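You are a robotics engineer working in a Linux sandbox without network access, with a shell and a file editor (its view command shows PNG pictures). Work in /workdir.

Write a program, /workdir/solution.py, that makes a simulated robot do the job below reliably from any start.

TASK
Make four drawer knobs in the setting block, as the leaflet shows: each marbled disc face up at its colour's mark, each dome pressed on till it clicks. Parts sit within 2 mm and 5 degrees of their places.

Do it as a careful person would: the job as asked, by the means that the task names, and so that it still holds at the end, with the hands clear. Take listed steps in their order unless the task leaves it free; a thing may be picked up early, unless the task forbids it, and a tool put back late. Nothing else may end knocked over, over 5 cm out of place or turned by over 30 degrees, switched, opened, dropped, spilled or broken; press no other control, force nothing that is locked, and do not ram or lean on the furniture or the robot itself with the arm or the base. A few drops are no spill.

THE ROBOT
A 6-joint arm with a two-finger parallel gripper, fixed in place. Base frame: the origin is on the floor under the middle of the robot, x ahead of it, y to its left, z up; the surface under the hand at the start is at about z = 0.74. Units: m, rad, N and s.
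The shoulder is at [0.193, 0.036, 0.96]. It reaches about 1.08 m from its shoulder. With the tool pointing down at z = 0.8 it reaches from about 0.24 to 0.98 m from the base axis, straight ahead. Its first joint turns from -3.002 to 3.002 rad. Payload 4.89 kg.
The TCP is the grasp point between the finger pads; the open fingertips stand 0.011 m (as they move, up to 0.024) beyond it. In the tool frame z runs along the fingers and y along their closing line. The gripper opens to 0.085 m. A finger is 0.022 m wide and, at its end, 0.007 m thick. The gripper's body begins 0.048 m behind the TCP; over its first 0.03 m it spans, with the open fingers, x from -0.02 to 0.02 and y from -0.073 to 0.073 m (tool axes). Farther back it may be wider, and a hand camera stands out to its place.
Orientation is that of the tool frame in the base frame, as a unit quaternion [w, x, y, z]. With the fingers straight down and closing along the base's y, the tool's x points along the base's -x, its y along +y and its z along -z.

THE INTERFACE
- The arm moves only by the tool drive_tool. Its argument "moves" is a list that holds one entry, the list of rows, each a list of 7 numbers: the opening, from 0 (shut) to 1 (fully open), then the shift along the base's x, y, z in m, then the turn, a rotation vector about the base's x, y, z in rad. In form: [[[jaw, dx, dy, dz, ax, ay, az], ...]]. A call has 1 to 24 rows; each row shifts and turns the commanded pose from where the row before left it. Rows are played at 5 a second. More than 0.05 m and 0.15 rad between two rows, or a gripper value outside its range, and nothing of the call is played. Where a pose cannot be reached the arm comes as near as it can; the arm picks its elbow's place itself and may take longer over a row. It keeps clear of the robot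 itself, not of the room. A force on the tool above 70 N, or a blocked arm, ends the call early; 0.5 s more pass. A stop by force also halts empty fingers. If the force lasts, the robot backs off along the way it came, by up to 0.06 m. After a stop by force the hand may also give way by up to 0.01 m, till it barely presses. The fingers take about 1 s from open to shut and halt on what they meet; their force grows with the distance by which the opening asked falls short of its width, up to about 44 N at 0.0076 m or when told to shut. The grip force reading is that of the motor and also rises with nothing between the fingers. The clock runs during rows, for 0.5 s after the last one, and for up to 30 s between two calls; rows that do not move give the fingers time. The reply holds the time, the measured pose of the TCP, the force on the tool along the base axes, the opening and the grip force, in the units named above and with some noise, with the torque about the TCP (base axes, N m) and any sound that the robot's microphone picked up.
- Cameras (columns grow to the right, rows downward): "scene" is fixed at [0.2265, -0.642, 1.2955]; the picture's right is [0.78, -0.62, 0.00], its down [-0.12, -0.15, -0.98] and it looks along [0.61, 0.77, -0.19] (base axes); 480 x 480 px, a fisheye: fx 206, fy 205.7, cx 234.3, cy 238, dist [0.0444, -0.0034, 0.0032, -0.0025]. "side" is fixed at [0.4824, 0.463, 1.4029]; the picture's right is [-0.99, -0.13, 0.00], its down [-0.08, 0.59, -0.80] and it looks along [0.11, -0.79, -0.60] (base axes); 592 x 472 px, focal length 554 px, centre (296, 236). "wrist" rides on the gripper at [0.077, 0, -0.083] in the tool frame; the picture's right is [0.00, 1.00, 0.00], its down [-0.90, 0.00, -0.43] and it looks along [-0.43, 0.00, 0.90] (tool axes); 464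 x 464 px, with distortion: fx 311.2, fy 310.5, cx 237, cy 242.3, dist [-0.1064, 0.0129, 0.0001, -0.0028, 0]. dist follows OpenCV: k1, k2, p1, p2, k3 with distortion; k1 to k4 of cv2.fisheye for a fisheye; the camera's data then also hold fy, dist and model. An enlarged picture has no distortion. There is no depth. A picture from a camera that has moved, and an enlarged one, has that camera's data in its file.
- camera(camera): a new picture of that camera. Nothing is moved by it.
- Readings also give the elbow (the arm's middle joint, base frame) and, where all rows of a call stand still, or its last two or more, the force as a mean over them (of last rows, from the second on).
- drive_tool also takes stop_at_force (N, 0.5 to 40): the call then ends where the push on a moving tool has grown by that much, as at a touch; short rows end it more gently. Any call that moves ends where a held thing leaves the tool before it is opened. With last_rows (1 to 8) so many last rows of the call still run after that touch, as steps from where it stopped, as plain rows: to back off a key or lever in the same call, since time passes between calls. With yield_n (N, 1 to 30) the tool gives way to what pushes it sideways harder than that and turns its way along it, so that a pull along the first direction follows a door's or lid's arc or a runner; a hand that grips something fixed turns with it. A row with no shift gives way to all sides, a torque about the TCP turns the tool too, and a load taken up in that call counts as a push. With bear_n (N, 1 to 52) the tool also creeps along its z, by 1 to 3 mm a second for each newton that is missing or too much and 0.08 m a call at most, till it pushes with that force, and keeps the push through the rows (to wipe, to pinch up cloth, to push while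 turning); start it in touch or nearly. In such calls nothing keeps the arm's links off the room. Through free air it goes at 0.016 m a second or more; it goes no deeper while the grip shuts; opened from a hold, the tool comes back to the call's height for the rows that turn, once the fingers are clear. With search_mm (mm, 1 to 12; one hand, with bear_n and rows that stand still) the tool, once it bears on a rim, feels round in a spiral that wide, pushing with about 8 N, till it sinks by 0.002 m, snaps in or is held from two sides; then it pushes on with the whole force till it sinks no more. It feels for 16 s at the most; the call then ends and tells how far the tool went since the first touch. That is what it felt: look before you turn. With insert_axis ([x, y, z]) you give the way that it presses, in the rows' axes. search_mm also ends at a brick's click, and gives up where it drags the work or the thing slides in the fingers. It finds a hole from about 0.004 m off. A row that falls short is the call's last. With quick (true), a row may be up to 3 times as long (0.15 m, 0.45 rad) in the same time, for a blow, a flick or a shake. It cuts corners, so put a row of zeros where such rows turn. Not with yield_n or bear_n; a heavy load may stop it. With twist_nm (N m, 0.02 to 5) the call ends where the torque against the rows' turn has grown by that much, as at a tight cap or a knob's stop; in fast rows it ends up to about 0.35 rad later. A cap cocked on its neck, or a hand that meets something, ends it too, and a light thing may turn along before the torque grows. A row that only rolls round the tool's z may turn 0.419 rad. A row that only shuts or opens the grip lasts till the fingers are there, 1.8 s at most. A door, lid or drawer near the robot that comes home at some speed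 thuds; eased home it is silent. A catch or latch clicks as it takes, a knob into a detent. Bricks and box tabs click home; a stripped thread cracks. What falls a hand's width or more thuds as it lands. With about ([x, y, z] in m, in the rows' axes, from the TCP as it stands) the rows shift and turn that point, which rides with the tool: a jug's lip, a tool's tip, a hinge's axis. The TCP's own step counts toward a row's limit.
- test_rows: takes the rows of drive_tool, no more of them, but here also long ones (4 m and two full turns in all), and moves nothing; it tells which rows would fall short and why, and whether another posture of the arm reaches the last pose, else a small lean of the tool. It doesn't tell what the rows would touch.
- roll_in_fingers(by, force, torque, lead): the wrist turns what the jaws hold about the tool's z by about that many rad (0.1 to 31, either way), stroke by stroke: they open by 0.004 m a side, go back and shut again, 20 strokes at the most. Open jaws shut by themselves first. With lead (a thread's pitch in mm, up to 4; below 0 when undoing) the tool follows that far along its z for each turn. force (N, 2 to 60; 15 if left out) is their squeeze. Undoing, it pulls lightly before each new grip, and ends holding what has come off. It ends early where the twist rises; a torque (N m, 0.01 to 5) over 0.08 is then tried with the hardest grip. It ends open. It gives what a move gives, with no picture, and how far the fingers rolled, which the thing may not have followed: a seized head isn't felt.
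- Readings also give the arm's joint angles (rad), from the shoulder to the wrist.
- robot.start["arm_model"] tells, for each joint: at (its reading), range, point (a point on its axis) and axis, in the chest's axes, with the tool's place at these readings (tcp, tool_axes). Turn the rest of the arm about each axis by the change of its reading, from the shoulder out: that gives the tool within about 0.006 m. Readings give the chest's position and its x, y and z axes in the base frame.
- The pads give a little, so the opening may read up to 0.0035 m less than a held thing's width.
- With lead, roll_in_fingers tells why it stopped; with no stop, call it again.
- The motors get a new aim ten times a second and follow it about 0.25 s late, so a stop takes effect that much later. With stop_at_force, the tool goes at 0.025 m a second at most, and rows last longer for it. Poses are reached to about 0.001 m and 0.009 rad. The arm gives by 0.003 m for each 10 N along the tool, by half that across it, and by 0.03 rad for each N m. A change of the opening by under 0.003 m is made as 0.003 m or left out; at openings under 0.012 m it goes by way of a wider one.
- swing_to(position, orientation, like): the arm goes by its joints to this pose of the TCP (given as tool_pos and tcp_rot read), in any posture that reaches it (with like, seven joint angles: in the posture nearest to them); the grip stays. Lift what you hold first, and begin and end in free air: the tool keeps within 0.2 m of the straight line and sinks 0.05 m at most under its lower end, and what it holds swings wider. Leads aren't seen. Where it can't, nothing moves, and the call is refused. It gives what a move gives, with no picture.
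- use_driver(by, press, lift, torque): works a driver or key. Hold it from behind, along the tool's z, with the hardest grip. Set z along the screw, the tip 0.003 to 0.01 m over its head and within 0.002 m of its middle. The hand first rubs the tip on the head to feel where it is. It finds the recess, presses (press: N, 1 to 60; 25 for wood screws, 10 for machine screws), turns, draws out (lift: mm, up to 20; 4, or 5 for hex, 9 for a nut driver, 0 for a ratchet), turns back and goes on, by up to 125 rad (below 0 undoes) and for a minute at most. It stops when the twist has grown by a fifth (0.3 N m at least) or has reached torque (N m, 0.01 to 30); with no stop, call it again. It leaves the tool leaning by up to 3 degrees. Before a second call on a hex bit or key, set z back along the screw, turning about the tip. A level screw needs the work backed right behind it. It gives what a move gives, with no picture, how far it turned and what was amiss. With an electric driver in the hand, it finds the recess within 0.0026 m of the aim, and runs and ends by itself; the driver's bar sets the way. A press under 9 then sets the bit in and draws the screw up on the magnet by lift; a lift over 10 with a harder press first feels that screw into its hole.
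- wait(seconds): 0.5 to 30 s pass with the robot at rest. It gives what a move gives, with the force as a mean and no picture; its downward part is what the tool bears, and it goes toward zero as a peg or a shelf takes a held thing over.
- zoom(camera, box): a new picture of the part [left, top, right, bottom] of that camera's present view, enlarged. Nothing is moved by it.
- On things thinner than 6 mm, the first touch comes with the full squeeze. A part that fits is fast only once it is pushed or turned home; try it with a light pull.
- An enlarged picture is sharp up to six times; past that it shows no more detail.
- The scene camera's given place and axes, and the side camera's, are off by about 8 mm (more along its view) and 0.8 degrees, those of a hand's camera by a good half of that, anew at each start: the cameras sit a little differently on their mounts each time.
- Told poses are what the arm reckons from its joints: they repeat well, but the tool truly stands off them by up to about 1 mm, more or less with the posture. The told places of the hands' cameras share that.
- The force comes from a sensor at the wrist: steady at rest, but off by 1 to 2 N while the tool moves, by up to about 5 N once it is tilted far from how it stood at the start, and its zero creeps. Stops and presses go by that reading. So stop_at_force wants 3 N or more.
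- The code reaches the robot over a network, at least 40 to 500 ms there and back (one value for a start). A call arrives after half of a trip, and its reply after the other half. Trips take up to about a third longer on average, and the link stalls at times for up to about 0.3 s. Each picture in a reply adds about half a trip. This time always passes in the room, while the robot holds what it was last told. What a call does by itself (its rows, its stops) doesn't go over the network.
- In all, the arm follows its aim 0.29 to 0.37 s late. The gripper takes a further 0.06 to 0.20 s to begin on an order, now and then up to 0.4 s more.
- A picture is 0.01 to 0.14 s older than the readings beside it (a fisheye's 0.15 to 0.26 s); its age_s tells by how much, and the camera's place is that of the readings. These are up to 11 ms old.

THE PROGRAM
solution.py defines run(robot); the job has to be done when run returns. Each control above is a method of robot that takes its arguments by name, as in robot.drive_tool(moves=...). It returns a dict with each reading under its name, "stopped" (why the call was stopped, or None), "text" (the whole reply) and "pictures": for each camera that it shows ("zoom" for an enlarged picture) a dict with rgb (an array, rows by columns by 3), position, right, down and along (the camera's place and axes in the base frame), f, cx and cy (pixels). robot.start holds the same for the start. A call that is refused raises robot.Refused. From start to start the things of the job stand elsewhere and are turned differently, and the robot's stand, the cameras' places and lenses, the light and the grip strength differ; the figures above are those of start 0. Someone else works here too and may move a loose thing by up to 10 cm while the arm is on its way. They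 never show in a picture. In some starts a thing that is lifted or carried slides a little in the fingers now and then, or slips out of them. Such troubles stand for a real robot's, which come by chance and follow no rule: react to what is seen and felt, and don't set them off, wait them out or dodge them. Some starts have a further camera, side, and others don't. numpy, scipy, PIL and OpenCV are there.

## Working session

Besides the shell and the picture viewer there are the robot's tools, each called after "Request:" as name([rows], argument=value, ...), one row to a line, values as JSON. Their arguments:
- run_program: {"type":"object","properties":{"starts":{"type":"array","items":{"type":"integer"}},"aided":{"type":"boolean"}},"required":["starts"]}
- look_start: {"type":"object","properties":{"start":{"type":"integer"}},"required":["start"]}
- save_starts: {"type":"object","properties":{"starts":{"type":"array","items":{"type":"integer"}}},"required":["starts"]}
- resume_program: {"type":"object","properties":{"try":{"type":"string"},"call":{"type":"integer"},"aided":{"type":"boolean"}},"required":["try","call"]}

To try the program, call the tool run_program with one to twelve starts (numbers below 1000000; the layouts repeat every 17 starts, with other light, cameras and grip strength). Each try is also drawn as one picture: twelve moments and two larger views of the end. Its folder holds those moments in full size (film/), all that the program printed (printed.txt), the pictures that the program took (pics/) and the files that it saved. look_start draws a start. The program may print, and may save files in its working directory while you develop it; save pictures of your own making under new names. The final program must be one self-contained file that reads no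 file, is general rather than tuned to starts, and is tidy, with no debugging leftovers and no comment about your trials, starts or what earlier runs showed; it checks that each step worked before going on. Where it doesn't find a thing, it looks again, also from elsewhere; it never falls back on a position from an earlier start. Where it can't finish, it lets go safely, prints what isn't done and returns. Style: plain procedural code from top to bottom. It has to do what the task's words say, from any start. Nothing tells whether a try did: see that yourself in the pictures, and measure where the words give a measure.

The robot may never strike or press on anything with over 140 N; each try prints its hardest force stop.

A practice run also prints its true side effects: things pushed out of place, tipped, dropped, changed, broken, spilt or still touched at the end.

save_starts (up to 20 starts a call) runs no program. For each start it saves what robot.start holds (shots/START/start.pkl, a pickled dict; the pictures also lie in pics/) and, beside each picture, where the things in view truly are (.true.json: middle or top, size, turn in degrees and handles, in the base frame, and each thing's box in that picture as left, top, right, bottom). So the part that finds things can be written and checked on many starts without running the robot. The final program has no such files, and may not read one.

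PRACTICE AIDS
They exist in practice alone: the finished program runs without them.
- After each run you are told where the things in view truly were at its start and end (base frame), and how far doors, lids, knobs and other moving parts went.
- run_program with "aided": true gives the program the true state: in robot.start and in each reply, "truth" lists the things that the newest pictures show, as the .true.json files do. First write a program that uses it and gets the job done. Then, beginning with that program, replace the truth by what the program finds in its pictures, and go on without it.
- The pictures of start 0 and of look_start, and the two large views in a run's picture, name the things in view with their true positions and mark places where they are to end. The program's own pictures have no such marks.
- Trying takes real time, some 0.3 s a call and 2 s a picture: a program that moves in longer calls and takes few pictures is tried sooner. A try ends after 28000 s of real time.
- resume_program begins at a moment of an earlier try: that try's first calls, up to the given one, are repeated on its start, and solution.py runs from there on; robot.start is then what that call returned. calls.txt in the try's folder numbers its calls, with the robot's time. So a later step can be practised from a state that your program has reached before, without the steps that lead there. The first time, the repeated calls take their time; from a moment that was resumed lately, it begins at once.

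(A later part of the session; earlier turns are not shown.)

```bash
cd /workdir && cat src/a_geom.py src/b_vision.py
```

```text
"""Makes four drawer knobs in the setting block: blanks, then discs, then domes.

Everything is found with the wrist camera, by fitting the known shapes of the parts to the
edges in its pictures.  A part's pose is six numbers: its middle and its axis (the way that
points up in the finished knob).  The pose of a flat thing is x, y, z and its turn.
"""
import contextlib
import itertools
import math
from types import SimpleNamespace

import cv2
import numpy as np
from scipy.optimize import least_squares
from scipy.spatial.transform import Rotation

# ---------------------------------------------------------------- the things of the job

UP = np.array([0.0, 0.0, 1.0])
HUES = {'gold': 38, 'teal': 188, 'purple': 260, 'pink': 330}

# The block's pose is the middle of its row of holes, on its top; the marks lie toward -y.
BLOCK_HEIGHT = 0.032
BLOCK_X, BLOCK_Y = (-0.125, 0.125), (-0.049, 0.035)
HOLE_X = (np.arange(4) - 1.5) * 0.062
HOLE_RADIUS, HOLE_DEPTH = 0.00728, 0.0145
MARK_Y, MARK_HALF_LENGTH, MARK_HALF_WIDTH = -0.039, 0.01885, 0.007

CUP_DEPTH = 0.009

# A board's pose is its middle on the table.  One bears the rack and the discs, one the domes.
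BOARD_X, BOARD_Y, BOARD_HEIGHT = (-0.1193, 0.1193), (-0.0673, 0.0673), 0.009
RACK_X, RACK_Y, RACK_TOP = (-0.112, 0.112), (0.0185, 0.0575), 0.021
PEG_RADIUS, PEG_TOP = 0.011, 0.018
PEGS = {'rack': [(x, -0.038) for x in (-0.087, -0.029, 0.029, 0.087)],
        'domes': [(x, y) for x in (-0.059, 0.030) for y in (-0.038, 0.038)]}

# The leaflet's pose is the middle of its lower edge; it leans back toward +y.
LEAFLET_HALF_WIDTH, LEAFLET_LEAN, LEAFLET_DEPTH, LEAFLET_HEIGHT = 0.211, 0.15, 0.2, 0.265

# Round things.  Profiles are (radius, height over the middle) in mm; wall is the straight
# part that the fingers take; ring is a further edge on the top face, of which the half nearer
# to the camera (1) or farther from it (-1) shows.
SHAPES = {
    'blank': SimpleNamespace(
        radius=0.0194, half=0.01675, wall=(0.0045, 0.0163), toppled=(1.03, 12),
        body=[(19.15, 4.15), (19.45, 5.3), (19.45, 16.25), (18.95, 16.75)],
        stem=[(6.4, -16.75), (7.0, -16.1), (7.0, 4.0)], ring=(17.2, 16.05, -1)),
    'disc': SimpleNamespace(
        radius=0.0165, half=0.002, wall=(-0.002, 0.002), toppled=(0.45, 4),
        body=[(16.4, -2.0), (16.4, 2.0)], stem=[], ring=(16.35, 2.0, 1)),
    'dome': SimpleNamespace(
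        radius=0.0169, half=0.0083, wall=(-0.0077, 0.003), toppled=(1.57, 7),
        body=[(16.2, -8.3), (16.85, -7.7), (16.85, 3.0), (16.45, 4.05), (15.3, 5.25), (13.2, 6.45),
              (10.0, 7.4), (4.4, 8.3)], stem=[], ring=None),
}

HOME = {'blank': 'rack', 'disc': 'rack', 'dome': 'domes'}

# Tilts at which a part may be let go on the table, best first.  It then stands, falls upright
# or lies so that the next grasp can turn it further.
RESTING_TILTS = {'blank': (0, 1.03, 1.3, 1.5), 'disc': (0, 0.5, 1.0, 1.3, 1.4),
                 'dome': (0, 0.25, 0.5, math.pi / 2)}

# ---------------------------------------------------------------- the robot

FULL_GAP, PAD_HALF_WIDTH = 0.085, 0.011
HAND_LENGTH, WRIST_LENGTH, WRIST_OFFSET = 0.242, 0.1, 0.134
UPPER_ARM, FOREARM = 0.425, 0.392
JOINT_STEP = math.radians(0.1)
PLAY = 0.008            # how much wider than a part the fingers open round it
CARRY_HEIGHT = 0.078    # fingers and parts travel this far over the table, above finished knobs
CLUTTER_HEIGHT = 0.2    # what the arm allows for beyond the work

rng = np.random.default_rng(0)


class Setback(Exception):
    """A step did not work; the job goes on after a new look."""


# ---------------------------------------------------------------- geometry

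def unit(v):
    return v / (np.linalg.norm(v, axis=-1, keepdims=True) + 1e-12)


def wrap(angle):
    return (angle + math.pi) % (2 * math.pi) - math.pi


def heading(yaw):
    """The level unit vector (or vectors) at this turn."""
    return np.stack([np.cos(yaw), np.sin(yaw), 0 * np.asarray(yaw, float)], -1)


def turn_of(rotvec):
    return Rotation.from_rotvec(rotvec).as_matrix()


def rotvec_of(matrix):
    return Rotation.from_matrix(matrix).as_rotvec()


def angle_between(a, b):
    return math.acos(np.clip(unit(a) @ unit(b), -1, 1))


def flat_distance(a, b):
    return np.linalg.norm(np.asarray(a)[..., :2] - np.asarray(b)[..., :2], axis=-1)


def from_frame(frame, points):
    """Points given in a flat thing's frame, in the base frame."""
    return np.asarray(points) @ turn_of(frame[3] * UP).T + frame[:3]


def to_frame(frame, points):
    return (np.asarray(points) - frame[:3]) @ turn_of(frame[3] * UP)


def grid_round(centre, reach, step):
    """A level square grid of points."""
    line = np.arange(-reach, reach + step / 2, step)
    x, y = np.meshgrid(line, line)
    return np.stack([x, y, 0 * x], -1) + centre


# ---------------------------------------------------------------- pictures

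def make_view(picture, mount):
    """An enlarged picture with its camera, corrected by the mount's shift and turn."""
    axes = np.array([picture['right'], picture['down'], picture['along']]).T
    return SimpleNamespace(
        picture=picture, rgb=picture['rgb'], f=picture['f'], cache={},
        centre=np.array([picture['cx'], picture['cy']]) - 0.5,
        eye=picture['position'] + axes @ mount[:3], axes=axes @ turn_of(mount[3:]))


def project(view, points):
    local = (points - view.eye) @ view.axes
    return view.centre + view.f * local[..., :2] / np.maximum(local[..., 2:], 1e-3)


def rays(view, pixels):
    flat = (np.asarray(pixels) - view.centre) / view.f
    return unit(np.concatenate([flat, np.ones_like(flat[..., :1])], -1) @ view.axes.T)


def on_plane(view, pixels, z):
    ray = rays(view, pixels)
    return view.eye + ray * (z - view.eye[2]) / np.minimum(ray[..., 2:], -0.05)


def pixel_index(view, pixels):
    """Row, column, and whether the place lies in the picture."""
    top = np.array(view.rgb.shape[1::-1]) - 3
    index = np.rint(np.clip(pixels, 2, top)).astype(int)
    return index[..., 1], index[..., 0], ((pixels > 2) & (pixels < top)).all(-1)


def log_image(view):
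    if 'log' not in view.cache:
        view.cache['log'] = np.log(view.rgb.astype(np.float32) + 25)
    return view.cache['log']


def blueness(view):
    """High on the clear domes, low on wood and lowest on brass, in light and shade alike."""
    if 'blue' not in view.cache:
        image = log_image(view)
        view.cache['blue'] = cv2.GaussianBlur(image[..., 2] - image[..., 0], (0, 0), 1.2)
    return view.cache['blue']


def colour_masks(view):
    """Where the picture shows each of the four colours."""
    if 'colours' not in view.cache:
        smooth = cv2.GaussianBlur(view.rgb.astype(np.float32) / 255, (0, 0), 0.7)
        hue, saturation, value = cv2.split(cv2.cvtColor(smooth, cv2.COLOR_RGB2HSV))
        view.cache['colours'] = {
            name: (abs((hue - middle + 180) % 360 - 180) < 24) & (value > 0.12)
            & (saturation > (0.58 if name == 'gold' else 0.3)) for name, middle in HUES.items()}
    return view.cache['colours']


def colour_shares(view, points):
    row, column, _ = pixel_index(view, project(view, points))
    return {name: mask[row, column].mean() for name, mask in colour_masks(view).items()}


def edge_maps(view, spread):
    """For twelve directions: how sure an edge lies within spread pixels, from 0 to 1."""
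    if 'edges' not in view.cache:
        smooth = cv2.GaussianBlur(log_image(view), (0, 0), 0.8)
        gx, gy = (cv2.Sobel(smooth, -1, 1 - k, k, scale=1 / 8) for k in (0, 1))
        y, x = np.mgrid[-5:6, -5:6]
        slopes, peaks = [], []
        for c, s, _ in heading(np.arange(12) * math.pi / 12):
            kernel = np.exp(-(x * c + y * s) ** 2 / 0.7 - (y * c - x * s) ** 2 / 10)
            slope = cv2.filter2D(gx * float(c) + gy * float(s), -1, kernel / kernel.sum())
            slope = np.sqrt(cv2.transform(slope * slope, np.ones((1, 3))))
            sides = [np.roll(slope, (round(k * s), round(k * c)), (0, 1)) for k in (-4, 4)]
            slopes.append(slope)
            peaks.append(slope - np.minimum(*sides))
        slopes = np.array(slopes)
        noise = float(np.quantile(slopes[:, ::4, ::4], 0.4)) + 0.0005
        sure = np.clip((np.array(peaks) - 2 * noise) / (2 * noise + 0.008), 0, 1)
        view.cache['edges'] = sure * (slopes / (slopes.max(0) + 1e-9)) ** 3
    spread = max(1, round(spread))
    if spread not in view.cache:
        disk = cv2.getStructuringElement(cv2.MORPH_ELLIPSE, (2 * spread - 1,) * 2)
        view.cache[spread] = np.array([cv2.GaussianBlur(cv2.dilate(layer, disk), (0, 0), 0.6 * spread)
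                                       for layer in view.cache['edges']])
    return view.cache[spread]


# ---------------------------------------------------------------- outlines
# A model takes a view and many poses.  For each it gives points on the edges that should
# show, the stretch of edge that each point stands for (zero if hidden; it runs clockwise
# as the camera sees it), and the step in blueness that is expected on crossing it inward.

def turned_outline(eye, poses, profile, count):
    """The outline of a convex body of revolution."""
    radius, height = np.array(profile).T / 1000
    middle, axis = poses[:, None, :3], unit(poses[:, None, 3:])
    above = ((eye - middle) * axis).sum(-1, keepdims=True)
    beside = eye - middle - above * axis
    distance = np.linalg.norm(beside, axis=-1, keepdims=True)
    near = unit(beside)
    side = np.cross(axis, near)
    angles = (np.arange(count)[:, None] + 0.5) * 2 * math.pi / count
    steep = (radius - distance * np.cos(angles)) / np.maximum((above - height) * np.sign(above), 1e-4)
    ring = steep.argmax(-1)[..., None]
    points = [middle + height[ring] * axis
              + radius[ring] * (np.cos(angles) * near + np.sin(angles) * side)]
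    along = [(np.sin(angles) * near - np.cos(angles) * side)
             * np.sign(above) * radius[ring] * 2 * math.pi / count]
    wall = height[radius == radius.max()]
    if len(wall) == 2:
        cosine = np.minimum(radius.max() / (distance + 1e-9), 1)
        pieces = math.ceil((wall[1] - wall[0]) * count / (2 * math.pi * radius.max()))
        length = (wall[1] - wall[0]) / pieces
        levels = wall[0] + (np.arange(pieces)[:, None] + 0.5) * length
        for sign in (-1, 1):
            outward = cosine * near + sign * np.sqrt(1 - cosine ** 2) * side
            points.append(middle + levels * axis + radius.max() * outward)
            along.append(-sign * length * axis * (cosine < 1) + 0 * levels)
    return np.concatenate(points, 1), np.concatenate(along, 1)


def part_model(kind, count):
    shape = SHAPES[kind]
    tint = {'dome': 0.05, 'blank': -0.15}.get(kind, 0)

    def model(view, poses):
        middle, axis = poses[:, None, :3], unit(poses[:, None, 3:])
        above = ((view.eye - middle) * axis).sum(-1, keepdims=True)
        pieces = [(*turned_outline(view.eye, poses, shape.body, count), tint)]
        if shape.ring:
            points, along = turned_outline(view.eye, poses, [shape.ring[:2]], count)
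            half = np.cos((np.arange(count) + 0.5) * 2 * math.pi / count) * shape.ring[2] > 0
            pieces.append((points[:, half], along[:, half] * (above > shape.half + 0.02), 0))
        if shape.stem:
            points, along = turned_outline(view.eye, poses, shape.stem, count // 3)
            level = ((points - middle) * axis).sum(-1, keepdims=True)
            share = (shape.wall[0] - level) / np.maximum(above - level, 1e-4)
            crossing = points + share * (view.eye - points) - middle - shape.wall[0] * axis
            shows = np.linalg.norm(crossing, axis=-1, keepdims=True) > shape.radius
            pieces.append((points, along * shows * (level < shape.wall[0] - 0.001), 0))
        return (np.concatenate([p[0] for p in pieces], 1), np.concatenate([p[1] for p in pieces], 1),
                np.concatenate([np.full(p[0].shape[1], p[2]) for p in pieces]))
    return model


def held_model(kind, count):
    """A part in the tool's frame, without the edges that run along the pads."""
    whole = part_model(kind, count)

    def model(view, poses):
        points, along, tint = whole(view, poses)
        return points, along * (abs(points[..., 1:2] - poses[:, None, 1:2]) < 0.85 * SHAPES[kind].radius), tint
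    return model


def line_model(loops, feet=(), tint=0.0):
    """The model of closed lines on a level thing; of feet, only the sides facing the camera show."""
    starts = np.concatenate([*loops, *feet])
    ends = np.concatenate([np.roll(loop, -1, 0) for loop in (*loops, *feet)])
    always = np.arange(len(starts)) < sum(len(loop) for loop in loops)

    def model(view, poses):
        axes = turn_of(-poses[:, 3:] * UP)
        points, along = poses[:, None, :3] + (starts + ends) / 2 @ axes, (starts - ends) @ axes
        facing = (np.cross(UP, along) * (view.eye - points)).sum(-1) > 0
        return points, along * (always | facing)[..., None], np.full(len(starts), tint)
    return model


def polygon(corners, step):
    return np.concatenate([np.linspace(a, b, round(np.linalg.norm(b - a) / step), endpoint=False)
                           for a, b in zip(np.array(corners), np.roll(corners, -1, 0))])


def rectangle(xs, ys, z=0.0, step=0.012):
    return polygon([(xs[0], ys[0], z), (xs[1], ys[0], z), (xs[1], ys[1], z), (xs[0], ys[1], z)], step)


def circle(centre, radius, count=20):
    angles = (np.arange(count) + 0.5) * 2 * math.pi / count - math.pi / 2
    return heading(angles) * radius / math.cos(math.pi / count) + centre


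def block_model(holes, border=False):
    """The block's marks, with the given holes and, if asked, the border of its top."""
    straight = MARK_HALF_LENGTH - MARK_HALF_WIDTH
    half = np.concatenate([circle((straight, 0, 0), MARK_HALF_WIDTH)[:10],
                           [(x, MARK_HALF_WIDTH, 0) for x in np.linspace(straight, -straight, 9)[1:-1]]])
    loops = [np.concatenate([half, -half]) + (x, MARK_Y, 0) for x in HOLE_X]
    loops += [circle((HOLE_X[k], 0, 0), HOLE_RADIUS) for k in holes]
    return line_model(loops + ([rectangle(BLOCK_X, BLOCK_Y)] if border else []))


def board_details(name):
    if name == 'rack':
        return [rectangle(RACK_X, RACK_Y, RACK_TOP)]
    return [circle((x, y, PEG_TOP), PEG_RADIUS, 10) for x, y in PEGS[name]]


def board_model(name):
    return line_model([rectangle(BOARD_X, BOARD_Y, BOARD_HEIGHT), *board_details(name)],
                      feet=[rectangle(BOARD_X, BOARD_Y)])


def leaflet_model():
    width, depth, height = LEAFLET_HALF_WIDTH, LEAFLET_LEAN, LEAFLET_HEIGHT
    return line_model([polygon([(-width, 0, 0), (width, 0, 0), (width, depth, height),
                                (-width, depth, height)], 0.04)])


# ---------------------------------------------------------------- fitting

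def picture_outline(view, model, poses):
    """A model's edges in a picture: pixels, inward normals, lengths in pixels and tints."""
    points, along, tint = model(view, poses)
    pixels = project(view, points)
    stretch = (project(view, points + 0.01 * along) - pixels) * 100
    length = np.linalg.norm(stretch, axis=-1)
    return pixels, stretch[..., ::-1] * (-1, 1) / (length[..., None] + 1e-9), length, tint


def support(views, model, poses, tolerance):
    """For each pose, the share of the model's edges that the views show within the tolerance."""
    total = 0
    for view in views:
        scale = view.f / max((poses[:, :3].mean(0) - view.eye) @ view.axes[:, 2], 0.05)
        pixels, inward, length, tint = picture_outline(view, model, poses)
        row, column, inside = pixel_index(view, pixels)
        direction = np.rint(np.arctan2(inward[..., 1], inward[..., 0]) * 12 / math.pi).astype(int) % 12
        found = edge_maps(view, min(tolerance * scale, 12))[direction, row, column]
        if tint.any():
            offset = inward * (2 + (tolerance + 0.0005) * scale)
            step = (blueness(view)[pixel_index(view, pixels + offset)[:2]]
                    - blueness(view)[pixel_index(view, pixels - offset)[:2]])
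            agrees = np.where(tint == 0, 1, np.clip(step / np.where(tint == 0, 1, tint), -1, 1))
            found = found * (0.55 + 0.45 * agrees)
        total = total + (np.where(inside, found, 0.2) * length).sum(1) / (length.sum(1) + 1e-9)
    return total / len(views)


def search(views, model, seeds, jitter, tolerances, keep=6, apart=0.0):
    """Climbs from the best seeds to the poses with most support; gives them, best first."""
    scores = np.concatenate([support(views, model, seeds[k:k + 3000], tolerances[0])
                             for k in range(0, len(seeds), 3000)])
    poses = []
    while len(poses) < keep and scores.max() > 0:
        poses.append(seeds[scores.argmax()])
        alike = (abs(seeds - poses[-1]) <= 2 * np.asarray(jitter) + 1e-9).all(1)
        scores[alike | (flat_distance(seeds, poses[-1]) < apart)] = -1
    poses = np.array(poses or seeds[:1])
    for tolerance in tolerances:
        for size in (1, 0.7, 0.5, 0.3):
            steps = rng.normal(size=(len(poses), 50, len(jitter))) * jitter
            steps[:, 0] = 0
            trials = poses[:, None] + steps * size * tolerance / tolerances[0]
            scores = support(views, model, trials.reshape(-1, len(jitter)), tolerance).reshape(-1, 50)
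            poses = trials[np.arange(len(poses)), scores.argmax(1)]
    return poses[np.argsort(-scores.max(1))]


def nearest_edges(view, model, pose, reach):
    """For each model point, the picture's edge within reach pixels, its normal and its weight."""
    pixels, inward, length, _ = (item[0] for item in picture_outline(view, model, pose[None]))
    if 'smooth' not in view.cache:
        view.cache['smooth'] = cv2.GaussianBlur(view.rgb.astype(np.float32), (0, 0), 0.8)
    offsets = np.arange(-math.ceil(reach) - 1.5, math.ceil(reach) + 1.6, 0.5)
    lines = pixels[:, None] + offsets[:, None] * inward[:, None]
    sideways = inward[:, None, ::-1] * (-1, 1)
    profile = sum(cv2.remap(view.cache['smooth'], (lines + k * sideways).astype(np.float32), None,
                            cv2.INTER_CUBIC, borderMode=cv2.BORDER_REPLICATE) for k in (-1.5, 0, 1.5))
    slope = np.linalg.norm(profile[:, 2:] - profile[:, :-2], axis=-1) / 3
    before, here, after, offsets = slope[:, :-2], slope[:, 1:-1], slope[:, 2:], offsets[2:-2]
    merit = (here >= before) * (here > after) * np.sqrt(here) * np.exp(-0.5 * (offsets / reach) ** 2)
    best = np.arange(len(pixels)), merit.argmax(1)
    bend = np.minimum(before[best] - 2 * here[best] + after[best], -1e-6)
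    shift = offsets[best[1]] + np.clip(0.25 * (before[best] - after[best]) / bend, -0.5, 0.5)
    weight = np.minimum(here[best] / 6, 1) * (merit[best] > 0) * pixel_index(view, pixels)[2]
    return pixels + shift[:, None] * inward, inward, weight * np.minimum(length / length.mean(), 1)


def edge_errors(view, model, pose, edges):
    pixels, normals, weights = edges
    return ((project(view, model(view, pose[None])[0][0]) - pixels) * normals).sum(1) * weights


def refine(views, model, pose, slack, reaches=(4, 3, 2)):
    """Fits a pose to the edges near it; slack tells how far each number may easily move."""
    slack, change = np.asarray(slack, float), np.zeros(len(pose))
    for reach in reaches:
        edges = [nearest_edges(view, model, pose + change * slack, reach) for view in views]
        change = least_squares(
            lambda c: np.concatenate([edge_errors(view, model, pose + c * slack, found)
                                      for view, found in zip(views, edges)] + [0.3 * c]),
            change, loss='cauchy', f_scale=reach / 3, max_nfev=12).x
    return pose + change * slack
```

```bash
cd /workdir && cat src/c_find.py src/d_room.py src/e_arm.py
```

```text
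# ---------------------------------------------------------------- finding things in views

def fit_level(views, model, seeds, jitter, tolerances):
    """The best pose of a level thing near the seeds, and the share of its edges that show."""
    if not len(seeds):
        return None, 0.0
    pose = refine(views, model, search(views, model, np.array(seeds), jitter, tolerances)[0], jitter)
    return pose, support(views, model, pose[None], tolerances[-1])[0]


def find_block(views, top, holes):
    """Seeks the block wherever two patches of colour lie one pitch apart."""
    seeds = []
    for view in views:
        spots = []
        for mask in colour_masks(view).values():
            _, _, stats, centres = cv2.connectedComponentsWithStats(mask.astype(np.uint8))
            places = on_plane(view, centres, top)
            areas = stats[:, cv2.CC_STAT_AREA] * (np.linalg.norm(places - view.eye, axis=1) / view.f) ** 2
            spots += list(places[(areas > 80e-6) & (areas < 1500e-6)])
        for a, b in itertools.permutations(spots, 2):
            if 0.048 < flat_distance(a, b) < 0.076:
                frame = np.r_[a, math.atan2(b[1] - a[1], b[0] - a[0])]
                seeds += [np.r_[from_frame(frame, (-x, -MARK_Y, 0)), frame[3]] for x in HOLE_X[:3]]
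    return fit_level(views, block_model(holes, border=True), seeds, (0.003, 0.003, 0, 0.04), (0.004, 0.002))


def browner_than_table(views, places, margin):
    """Tells for each place whether the views that show it show wood or brass there."""
    votes = 0
    for view in views:
        row, column, inside = pixel_index(view, project(view, places))
        brown = blueness(view)[row, column] < np.quantile(blueness(view), 0.7) - margin
        votes = votes + inside * np.where(brown, 1, -1)
    return votes > 0


def find_outline(views, centre, reach, yaws, taken):
    """Seeks a board's outline in the midst of every stretch of wood but the taken places."""
    places = grid_round(centre, reach, 0.01)
    wood = browner_than_table(views, places + BOARD_HEIGHT * UP, 0.1)
    free = cv2.blur(wood.astype(np.float32), (9, 9)) > 0.6
    for place in taken:
        free &= flat_distance(places, place) > 0.1
    seeds = [np.r_[place, yaw] for place in places[free] for yaw in yaws]
    model = line_model([rectangle(BOARD_X, BOARD_Y, 0.7 * BOARD_HEIGHT, 0.024)], tint=-0.12)
    return fit_level(views, model, seeds, (0.004, 0.004, 0, 0.05), (0.005, 0.003))


def name_boards(views, outlines):
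    """Tells the two boards apart, and which way each is turned, by what stands on them."""
    def best_turn(name, outline):
        discs = [circle((x, y, PEG_TOP + 0.004), SHAPES['disc'].radius) for x, y in PEGS[name]]
        model = line_model(board_details(name) + (discs if name == 'rack' else []))
        poses = outline + np.array([(0, 0, 0, 0), (0, 0, 0, math.pi)])
        scores = support(views, model, poses, 0.003)
        return poses[scores.argmax()], scores.max()

    choices = [{name: best_turn(name, outline) for name, outline in zip(names, outlines)}
               for names in itertools.permutations(PEGS)]
    best = max(choices, key=lambda choice: sum(score for _, score in choice.values()))
    return {name: pose for name, (pose, _) in best.items()}


def find_leaflet(views, centre, facing):
    """Seeks the leaflet round a place, with its print turned roughly toward the viewer."""
    seeds = [np.r_[place, yaw] for place in grid_round(centre, 0.36, 0.02).reshape(-1, 3)
             for yaw in facing - math.pi / 2 + np.arange(-0.9, 0.91, 0.1)]
    return fit_level(views, leaflet_model(), seeds, (0.008, 0.008, 0, 0.04), (0.012, 0.006, 0.003))


def tilted_axes(tilt, count):
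    return heading(np.arange(count) * 2 * math.pi / count) * math.sin(tilt) + UP * math.cos(tilt)


def resting_height(kind, axes):
    """How high a part's middle stands over its lowest point."""
    shape = SHAPES[kind]
    radius, height = np.array(shape.body + shape.stem).T / 1000
    upward = unit(np.asarray(axes))[..., 2:]
    return (radius * np.sqrt(1 - np.minimum(upward ** 2, 1)) - height * upward).max(-1)


def poses_from(middles, axes):
    """Every pairing of the middles with the axes."""
    middles, axes = np.reshape(middles, (-1, 3)), np.reshape(axes, (-1, 3))
    return np.c_[np.repeat(middles, len(axes), 0), np.tile(axes, (len(middles), 1))]


def spot_parts(views, kind, centre, reach):
    """Rough poses and scores of what may be parts of this kind round a place on the table."""
    places = grid_round(centre, reach, 0.004).reshape(-1, 3)
    seeds = []
    for axes, lifts in ((UP, (0, 0.01, 0.02, 0.034)), (tilted_axes(*SHAPES[kind].toppled), (0.004,))):
        for lift in lifts:
            middles = places + (lift + resting_height(kind, axes).max()) * UP
            shown = np.all([pixel_index(view, project(view, middles))[2] for view in views], 0)
            if kind == 'blank':
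                shown &= browner_than_table(views, middles, 0.2)
            seeds.append(poses_from(middles[shown], axes))
    model = part_model(kind, 20)
    poses = search(views, model, np.concatenate(seeds), (0.002, 0.002, 0.004, 0.2, 0.2, 0.2),
                   (0.002, 0.001), keep=12, apart=0.015)
    poses[:, 3:] = unit(poses[:, 3:])
    found = []
    for pose, score in zip(poses, support(views, part_model(kind, 40), poses, 0.001)):
        if all(flat_distance(pose, other) > 0.024 for other, _ in found):
            found.append((pose, score))
    return found


def fit_part(views, kind, seeds, jitter=(0.002,) * 3 + (0.15,) * 3, outline=part_model):
    """The best pose of a round part near the seeds, and the share of its edges that show."""
    model = outline(kind, 72)
    poses = search(views, outline(kind, 32), seeds, jitter, (0.0015, 0.0007))[:3]
    poses = np.array([refine(views, model, pose, jitter) for pose in poses])
    poses[:, 3:] = unit(poses[:, 3:])
    scores = support(views, model, poses, 0.0003)
    return poses[scores.argmax()], scores.max()


def seeds_round(kind, rough):
    """Poses of any tilt whose wall lies about where that of the rough pose does."""
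    axes = [[UP]]
    if kind != 'disc':
        axes += [[-UP], tilted_axes(0.4, 8), tilted_axes(1.03, 16), tilted_axes(1.57, 16)]
    wall = np.mean(SHAPES[kind].wall)
    step = 0.0015 if kind == 'disc' else 0.003
    places = [grid_round(rough[:3] + wall * rough[3:] + z * UP, 0.006, step)
              for z in np.arange(-0.009, 0.0091, step)]
    seeds = poses_from(places, np.concatenate([*axes, [rough[3:]]]))
    seeds[:, :3] -= wall * seeds[:, 3:]
    return seeds


def disc_face(views, pose, radius=0.012):
    """How much of each colour a disc's upper face shows, and how strongly it is marbled."""
    points = grid_round(pose[:3], radius, 0.0004).reshape(-1, 3)
    points = points[flat_distance(points, pose) < radius]
    shares = [colour_shares(view, points) for view in views]
    marbling = max(np.ptp(np.quantile(log_image(view)[pixel_index(view, project(view, points))[:2]],
                                      (0.1, 0.95), axis=0), axis=0).max() for view in views)
    return {name: np.mean([share[name] for share in shares]) for name in HUES}, marbling


# ---------------------------------------------------------------- room to move
# What is in the way is kept as upright columns: x, y, turn, half length, half width, rounding
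# and top.  The robot is a set of balls: x, y, z and radius.

def box_column(frame, xs, ys, height):
    x, y, top = from_frame(frame, (np.mean(xs), np.mean(ys), height))
    return x, y, frame[3], np.ptp(xs) / 2, np.ptp(ys) / 2, 0, top


def round_column(top, radius):
    return top[0], top[1], 0, 0, 0, radius, top[2]


def seated_pose(job, kind, hole):
    rim = 2 * SHAPES['blank'].half - HOLE_DEPTH
    foot = {'blank': -HOLE_DEPTH, 'disc': rim - CUP_DEPTH, 'dome': rim - CUP_DEPTH + 2 * SHAPES['disc'].half}
    return np.r_[from_frame(job.block, (HOLE_X[hole], 0, foot[kind] + SHAPES[kind].half)), UP]


def columns_of(job):
    """The table, then all that is known to stand on it."""
    columns = [round_column(job.table * UP, 9.0)]
    if job.block is not None:
        columns.append(box_column(job.block, BLOCK_X, BLOCK_Y, 0))
    for kind, hole in job.done:
        columns.append(round_column(seated_pose(job, kind, hole)[:3] + SHAPES[kind].half * UP,
                                    SHAPES[kind].radius))
    for name, board in job.boards.items():
        columns.append(box_column(board, BOARD_X, BOARD_Y, BOARD_HEIGHT))
        columns += [round_column(from_frame(board, (x, y, PEG_TOP)), PEG_RADIUS) for x, y in PEGS[name]]
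        if name == 'rack':
            columns.append(box_column(board, RACK_X, RACK_Y, RACK_TOP))
    if job.leaflet is not None:
        xs = -LEAFLET_HALF_WIDTH - 0.01, LEAFLET_HALF_WIDTH + 0.01
        columns += [box_column(job.leaflet, xs, (LEAFLET_LEAN * k / 6 - 0.005, LEAFLET_DEPTH),
                               LEAFLET_HEIGHT * (k + 1) / 6) for k in range(6)]
    for kind, pose in job.loose:
        columns.append(round_column(pose[:3] + resting_height(kind, -pose[3:]) * UP,
                                    SHAPES[kind].radius + 0.001 + 0.004 * flat_distance(pose[3:], UP)))
    return np.array(columns)


def column_gaps(columns, points):
    """How far each point lies beside and above each column."""
    x, y = points[..., :1] - columns[:, 0], points[..., 1:2] - columns[:, 1]
    c, s = np.cos(columns[:, 2]), np.sin(columns[:, 2])
    beside = np.hypot(np.maximum(abs(x * c + y * s) - columns[:, 3], 0),
                      np.maximum(abs(y * c - x * s) - columns[:, 4], 0)) - columns[:, 5]
    return beside, points[..., 2:] - columns[:, 6]


def closeness(columns, points, radii):
    """For each set of balls, a cost that grows near the columns and is infinite at a touch."""
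    beside, above = column_gaps(columns, points)
    direct = np.hypot(np.maximum(beside, 0), np.maximum(above, 0)) - radii[:, None]
    gaps = np.maximum(direct, 3 * (above - radii[:, None])).min(1)
    return np.where(gaps < 0.0012, np.inf, 2 * np.maximum(1 - gaps / 0.006, 0) ** 2).sum(1)


def room_inside(job, points, place):
    """How far points lie inside the stretch between the robot and its work, which is free of walls."""
    known = [job.shoulder + 0.15 * heading(np.arange(8) * math.pi / 4), [place[:3]]]
    known += [from_frame(board, rectangle(BOARD_X, BOARD_Y)) for board in job.boards.values()]
    if job.block is not None:
        known.append(from_frame(job.block, rectangle(BLOCK_X, BLOCK_Y)))
    if job.leaflet is not None:
        known.append(from_frame(job.leaflet, [(-0.15, 0.08, 0), (0.15, 0.08, 0)]))
    ways = heading(np.arange(36) * math.pi / 18).T
    return ((np.concatenate(known) @ ways).max(0) + 0.09 - points @ ways).min(-1)


def fingertip(gap):
    """How far the fingers end beyond the TCP."""
    return math.sqrt(0.0571 ** 2 - (gap / 2 - 0.006) ** 2) - 0.03258


def finger_points(gap):
    """Points on the ends of the fingers, at this gap and opened by the play."""
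    sides = [(0, gap / 2), (0.012, gap / 2)]
    sides += [(back, (gap + PLAY) / 2 + 0.0075 + back / 3) for back in (0, 0.006, 0.012, 0.02)]
    return np.array([(x, sign * y, fingertip(gap) - back) for back, y in sides for sign in (-1, 1)
                     for x in np.linspace(-PAD_HALF_WIDTH, PAD_HALF_WIDTH, 4)])


def hand_balls(gap):
    knuckles = [(0, sign * y, z, radius) for sign in (-1, 1)
                for y, z, radius in ((gap / 2 + 0.022, -0.025, 0.021), (gap / 4 + 0.035, -0.058, 0.026))]
    body = [(0, 0, z, 0.047) for z in (-0.105, -0.145, -0.19)]
    return np.array(knuckles + body + [(0.082, 0, -0.094, 0.038), (0, 0, -HAND_LENGTH, 0.065)])


def arm_posture(job, positions, axes):
    """For poses of the tool: a cost of the posture (infinite out of reach) and points on the arm."""
    wrist = positions - HAND_LENGTH * axes[:, :, 2] - job.shoulder
    pan = (np.arctan2(wrist[:, 1], wrist[:, 0])
           - np.arcsin(np.minimum(WRIST_OFFSET / flat_distance(wrist, 0 * UP), 1)))
    ahead, left = heading(pan), heading(pan + math.pi / 2)
    back = unit(np.cross(left, axes[:, :, 2]))
    knee = wrist + WRIST_LENGTH * back
    end = knee - WRIST_OFFSET * left
    span = np.linalg.norm(end, axis=1)
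    lean = np.arctan2((end * ahead).sum(1), end[:, 2]) - np.arccos(np.clip(
        (UPPER_ARM ** 2 + span ** 2 - FOREARM ** 2) / (2 * UPPER_ARM * span), -1, 1))
    elbow = UPPER_ARM * (np.sin(lean)[:, None] * ahead + np.cos(lean)[:, None] * UP)
    roll = np.arccos(np.clip((back * axes[:, :, 0]).sum(1), -1, 1))
    reached = (span < UPPER_ARM + FOREARM - 0.008) & (roll < 2.85) & (axes[:, 2, 2] < -0.3)
    cost = 0.1 * roll ** 2 + 5 * np.maximum(-0.22 - lean, 0) + 20 * np.maximum(span - 0.77, 0)
    return np.where(reached, cost, np.inf), np.stack([knee, end, 0.7 * end + 0.3 * elbow], 1) + job.shoulder


def pose_costs(job, positions, axes, gap, place):
    """How awkward poses of the tool near a place are; infinite if out of reach or in touch."""
    costs, arm = arm_posture(job, positions, axes)
    columns, hand, fingers = columns_of(job), hand_balls(gap), finger_points(gap)
    radii = np.r_[hand[:, 3], np.full(arm.shape[1], 0.065)]
    todo = np.flatnonzero(np.isfinite(costs))
    for some in (todo[k:k + 500] for k in range(0, len(todo), 500)):
        turned = axes[some].transpose(0, 2, 1)
        balls = np.concatenate([positions[some, None] + hand[:, :3] @ turned, arm[some]], 1)
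        allowed = room_inside(job, balls, place) > radii
        allowed[:, len(hand):] |= arm[some, :, 2] - radii[-1] > job.table + CLUTTER_HEIGHT
        near = column_gaps(columns, positions[some])[0].min(0) < 0.07
        costs[some] += np.where(allowed.all(1), closeness(columns, balls, radii), np.inf)
        costs[some] += closeness(columns[near], positions[some, None] + fingers @ turned, 0 * fingers[:, 0])
    return costs


def free_spots(job):
    """Places between the robot and its work where a part may be set down, best first."""
    places = grid_round(np.r_[job.block[:2], job.table], 0.4, 0.02).reshape(-1, 3)
    room = column_gaps(columns_of(job)[1:], places)[0].min(1)
    out = flat_distance(places, job.shoulder)
    costs = abs(room - 0.13) + 0.1 * flat_distance(places, job.position) + np.maximum(0.52 - out, 0)
    costs[(room < 0.06) | (room_inside(job, places, job.block) < 0.12)] = np.inf
    spots = []
    while len(spots) < 4 and np.isfinite(costs.min()):
        spots.append(places[costs.argmin()])
        costs[flat_distance(places, spots[-1]) < 0.06] = np.inf
    return spots


# ---------------------------------------------------------------- moving and looking

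def note_reading(job, reading):
    job.reading = reading
    job.position = np.array(reading['tool_pos'])
    job.axes = Rotation.from_quat(np.roll(reading['tcp_rot'], -1)).as_matrix()
    job.force = np.array(reading.get('mean force', reading['contact_force']))


def drive(job, steps, **options):
    """Plays steps (shift and turn) with the present grip; tells whether they were stopped.

    The tool stands up to a joint's step off the commanded place, so that is kept track of as aim."""
    for first in range(0, len(steps), 24):
        way = np.cumsum(steps[first:first + 24], 0).round(4)
        rows = [[job.opening, *step] for step in np.diff(way, axis=0, prepend=0).tolist()]
        note_reading(job, job.robot.drive_tool(moves=[rows], **options))
        job.aim = job.aim + way[-1, :3]
        miss = job.position - job.aim
        job.aim += miss * np.where(abs(miss) > 0.0015, 1, 0.2 * way.any())
        if job.held and job.reading['finger_gap'] < 2 * SHAPES[job.held].radius - 0.006:
            job.last_seen, job.held = job.position, None
            raise Setback('the part slipped in the fingers')
        if job.reading['stopped']:
            return True
    return False


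def rest(job, rows=2):
    drive(job, [np.zeros(6)] * rows)


def set_gap(job, gap):
    if job.opening != gap / FULL_GAP:
        job.opening = gap / FULL_GAP
        rest(job, 1)


def steps_through(positions, axes):
    return list(np.c_[np.diff(positions, axis=0), rotvec_of(axes[1:] @ axes[:-1].transpose(0, 2, 1))])


def straight_steps(shift, turn=0 * UP, pace=0.02):
    count = math.ceil(max(np.linalg.norm(shift) / pace, np.linalg.norm(turn) / 0.1, 1e-6))
    return [np.r_[shift, turn] / count] * count


def move_straight(job, position, axes=None, pace=0.02, **options):
    """Goes to a pose along a line, by pace a row; tells whether it was stopped on the way."""
    turn = 0 * UP if axes is None else rotvec_of(axes @ job.axes.T)
    return drive(job, straight_steps(position - job.aim, turn, pace), **options)


def trim(job, position, sideways_only=False):
    """Brings the tool over a place with the wrist joints alone, whose steps are the finest."""
    for _ in range(3):
        knee, end, _ = arm_posture(job, job.position[None], job.axes[None])[1][0]
        joints = unit(np.array([job.position - HAND_LENGTH * job.axes[:, 2], end]) - knee)
        levers = np.cross(joints, job.position - knee)
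        counts = np.rint(np.linalg.lstsq(levers.T[:2], (position - job.position)[:2])[0] / JOINT_STEP)
        turns = np.clip(counts, -4, 4) * (1, not sideways_only) * JOINT_STEP
        if not turns.any():
            return
        drive(job, [np.r_[turns @ levers, turns @ joints]])


def in_reach(job, steps):
    reply = job.robot.test_rows(moves=[[[job.opening, *map(float, step)] for step in steps]])
    return 'fall short' not in reply['text']


def bearing(job, place):
    return math.atan2(place[1] - job.shoulder[1], place[0] - job.shoulder[0])


def tool_axes(yaw, pitch=0.0):
    """The tool pointing down, the camera behind it as seen along yaw, the fingers pitched ahead."""
    return turn_of(np.multiply.outer(yaw, UP)) @ turn_of((0, math.pi - pitch, 0))


def polar_pose(job, position, axes):
    """Bearing, distance and height, the tool's yaw from that bearing, and its lean."""
    lean = unit(np.cross(-UP, axes[:, 2])) * angle_between(-UP, axes[:, 2])
    behind = turn_of(-lean) @ axes[:, 0]
    yaw, way = math.atan2(-behind[1], -behind[0]), bearing(job, position)
    return np.r_[way, flat_distance(position, job.shoulder), position[2], wrap(yaw - way),
                 lean @ turn_of(yaw * UP)]


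def arc_to(job, position, axes, count):
    """Poses on the way round the robot from where the tool is to another pose."""
    way = np.linspace(polar_pose(job, job.aim, job.axes), polar_pose(job, position, axes), count + 1)
    positions = job.shoulder * (1, 1, 0) + heading(way[:, 0]) * way[:, 1:2] + way[:, 2:3] * UP
    return positions, turn_of((way[:, :1] + way[:, 3:4]) * UP) @ turn_of(way[:, 4:]) @ tool_axes(0.0)


def safe_heights(job, axes):
    """The heights of the TCP at which fingers, held part and hand clear all parts and the block."""
    gap = job.reading['finger_gap']
    balls = np.r_[hand_balls(gap), np.pad(finger_points(gap), ((0, 0), (0, 1)))]
    depth = (balls[:, 3] - axes[..., 2, :] @ balls[:, :3].T).max(-1)
    if job.held:
        depth = np.maximum(depth, resting_height(job.held, axes @ job.grip[3:]) - axes[..., 2, :] @ job.grip[:3])
    return job.table + CARRY_HEIGHT + depth


def raised(job, positions, axes):
    return positions + np.maximum(safe_heights(job, axes) - positions[..., 2], 0)[..., None] * UP


def travel(job, position, axes, then=None):
    """Goes to a pose, or to the safe height over it; does nothing unless it, and then, can be reached."""
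    goal = raised(job, position, axes)
    positions, turns = arc_to(job, goal, axes, 20)
    hand, columns = hand_balls(job.reading['finger_gap']), columns_of(job)
    for lift in np.arange(0, 0.3, 0.02):
        level = safe_heights(job, turns).max() + lift
        positions[:, 2] = np.maximum(positions[:, 2], level)
        balls = positions[:, None] + hand[:, :3] @ turns.transpose(0, 2, 1)
        if np.isfinite(closeness(columns, balls, hand[:, 3] + 0.01)
                       + closeness(columns, arm_posture(job, positions, turns)[1], np.full(3, 0.07))).all():
            break
    arc, rise, sink = steps_through(positions, turns), positions[0] - job.aim, goal - positions[-1]
    ends = [np.r_[shift, 0 * UP] for shift in (rise, sink, (position if then is None else then) - goal)]
    if not in_reach(job, ends[:1] + arc + ends[1:]):
        return False
    lengths = np.linalg.norm(np.reshape(arc, (-1, 2, 3)), axis=-1).max(0) * len(arc)
    positions, turns = arc_to(job, goal, axes, math.ceil(max(*lengths / (0.03, 0.12), 1)))
    positions[:, 2] = np.maximum(positions[:, 2], level)
    steps, still = steps_through(positions, turns), [np.zeros(6)]
    if rise[2] > 0.0005:
        steps = straight_steps(rise) + still + steps
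    if sink[2] < -0.0005:
        steps += still + straight_steps(sink)
    if drive(job, steps + still) or np.linalg.norm(goal - job.position) > 0.006:
        rest(job, 4)
        raise Setback('the arm did not get where it was sent')
    return True


def travel_to_best(job, positions, axes, costs, then=None):
    """Travels to the cheapest of some poses that the arm can reach; gives its index, or None."""
    costs = costs.copy()
    for _ in range(10):
        best = costs.argmin()
        if np.isinf(costs[best]):
            break
        if travel(job, positions[best], axes[best], None if then is None else then[best]):
            return best
        costs[np.linalg.norm(axes - axes[best], axis=(1, 2)) < 0.3] = np.inf
    return None


def wide_view(job):
    rows, columns = job.lens['rgb'].shape[:2]
    return make_view(job.robot.zoom(camera='wrist', box=[0, 0, columns, rows])['pictures']['zoom'], job.mount)


def view_of(job, place, reach):
    """An enlarged view of what lies within reach of a place."""
    lens = job.lens
    local = ((place - job.position) @ job.axes - job.camera_place) @ job.camera_axes
    matrix = np.array([[lens['f'], 0, lens['cx']], [0, lens.get('fy', lens['f']), lens['cy']], [0, 0, 1]])
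    pixel = cv2.projectPoints(local[None], 0 * UP, 0 * UP, matrix, lens.get('dist'))[0].ravel()
    size = np.array(lens['rgb'].shape[1::-1])
    half = np.clip(reach * lens['f'] / local[2], size.max() / 12, size.min() / 2)
    pixel = np.clip(pixel, half, size - half)
    box = [int(value) for value in (*(pixel - half), *(pixel + half))]
    return make_view(job.robot.zoom(camera='wrist', box=box)['pictures']['zoom'], job.mount)


def views_round(job, place, reach, stances):
    """Views of a place, each as near as there is room to its stance: the turn from the robot's
    line of sight, the camera's distance, its slant from straight above, and the tool's pitch."""
    turns = np.arange(-14, 15) * 0.16
    yaws, used, views = bearing(job, place) + turns, {}, []
    for turn, distance, slant, pitch in stances:
        axes = tool_axes(yaws, pitch)
        eyes = place + distance * (math.cos(slant) * UP - math.sin(slant) * heading(yaws))
        positions = raised(job, eyes - axes @ job.camera_place, axes)
        costs = pose_costs(job, positions, axes, job.reading['finger_gap'], place) + abs(turns - turn)
        best = travel_to_best(job, positions, axes, costs + used.get(slant, 0))
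        if best is not None:
            used[slant] = used.get(slant, 0) + 4 * np.maximum(1 - abs(turns - turns[best]), 0)
            views.append(view_of(job, place, reach))
    if len(views) < min(len(stances), 2):
        raise Setback('there is no room to look')
    return views
```

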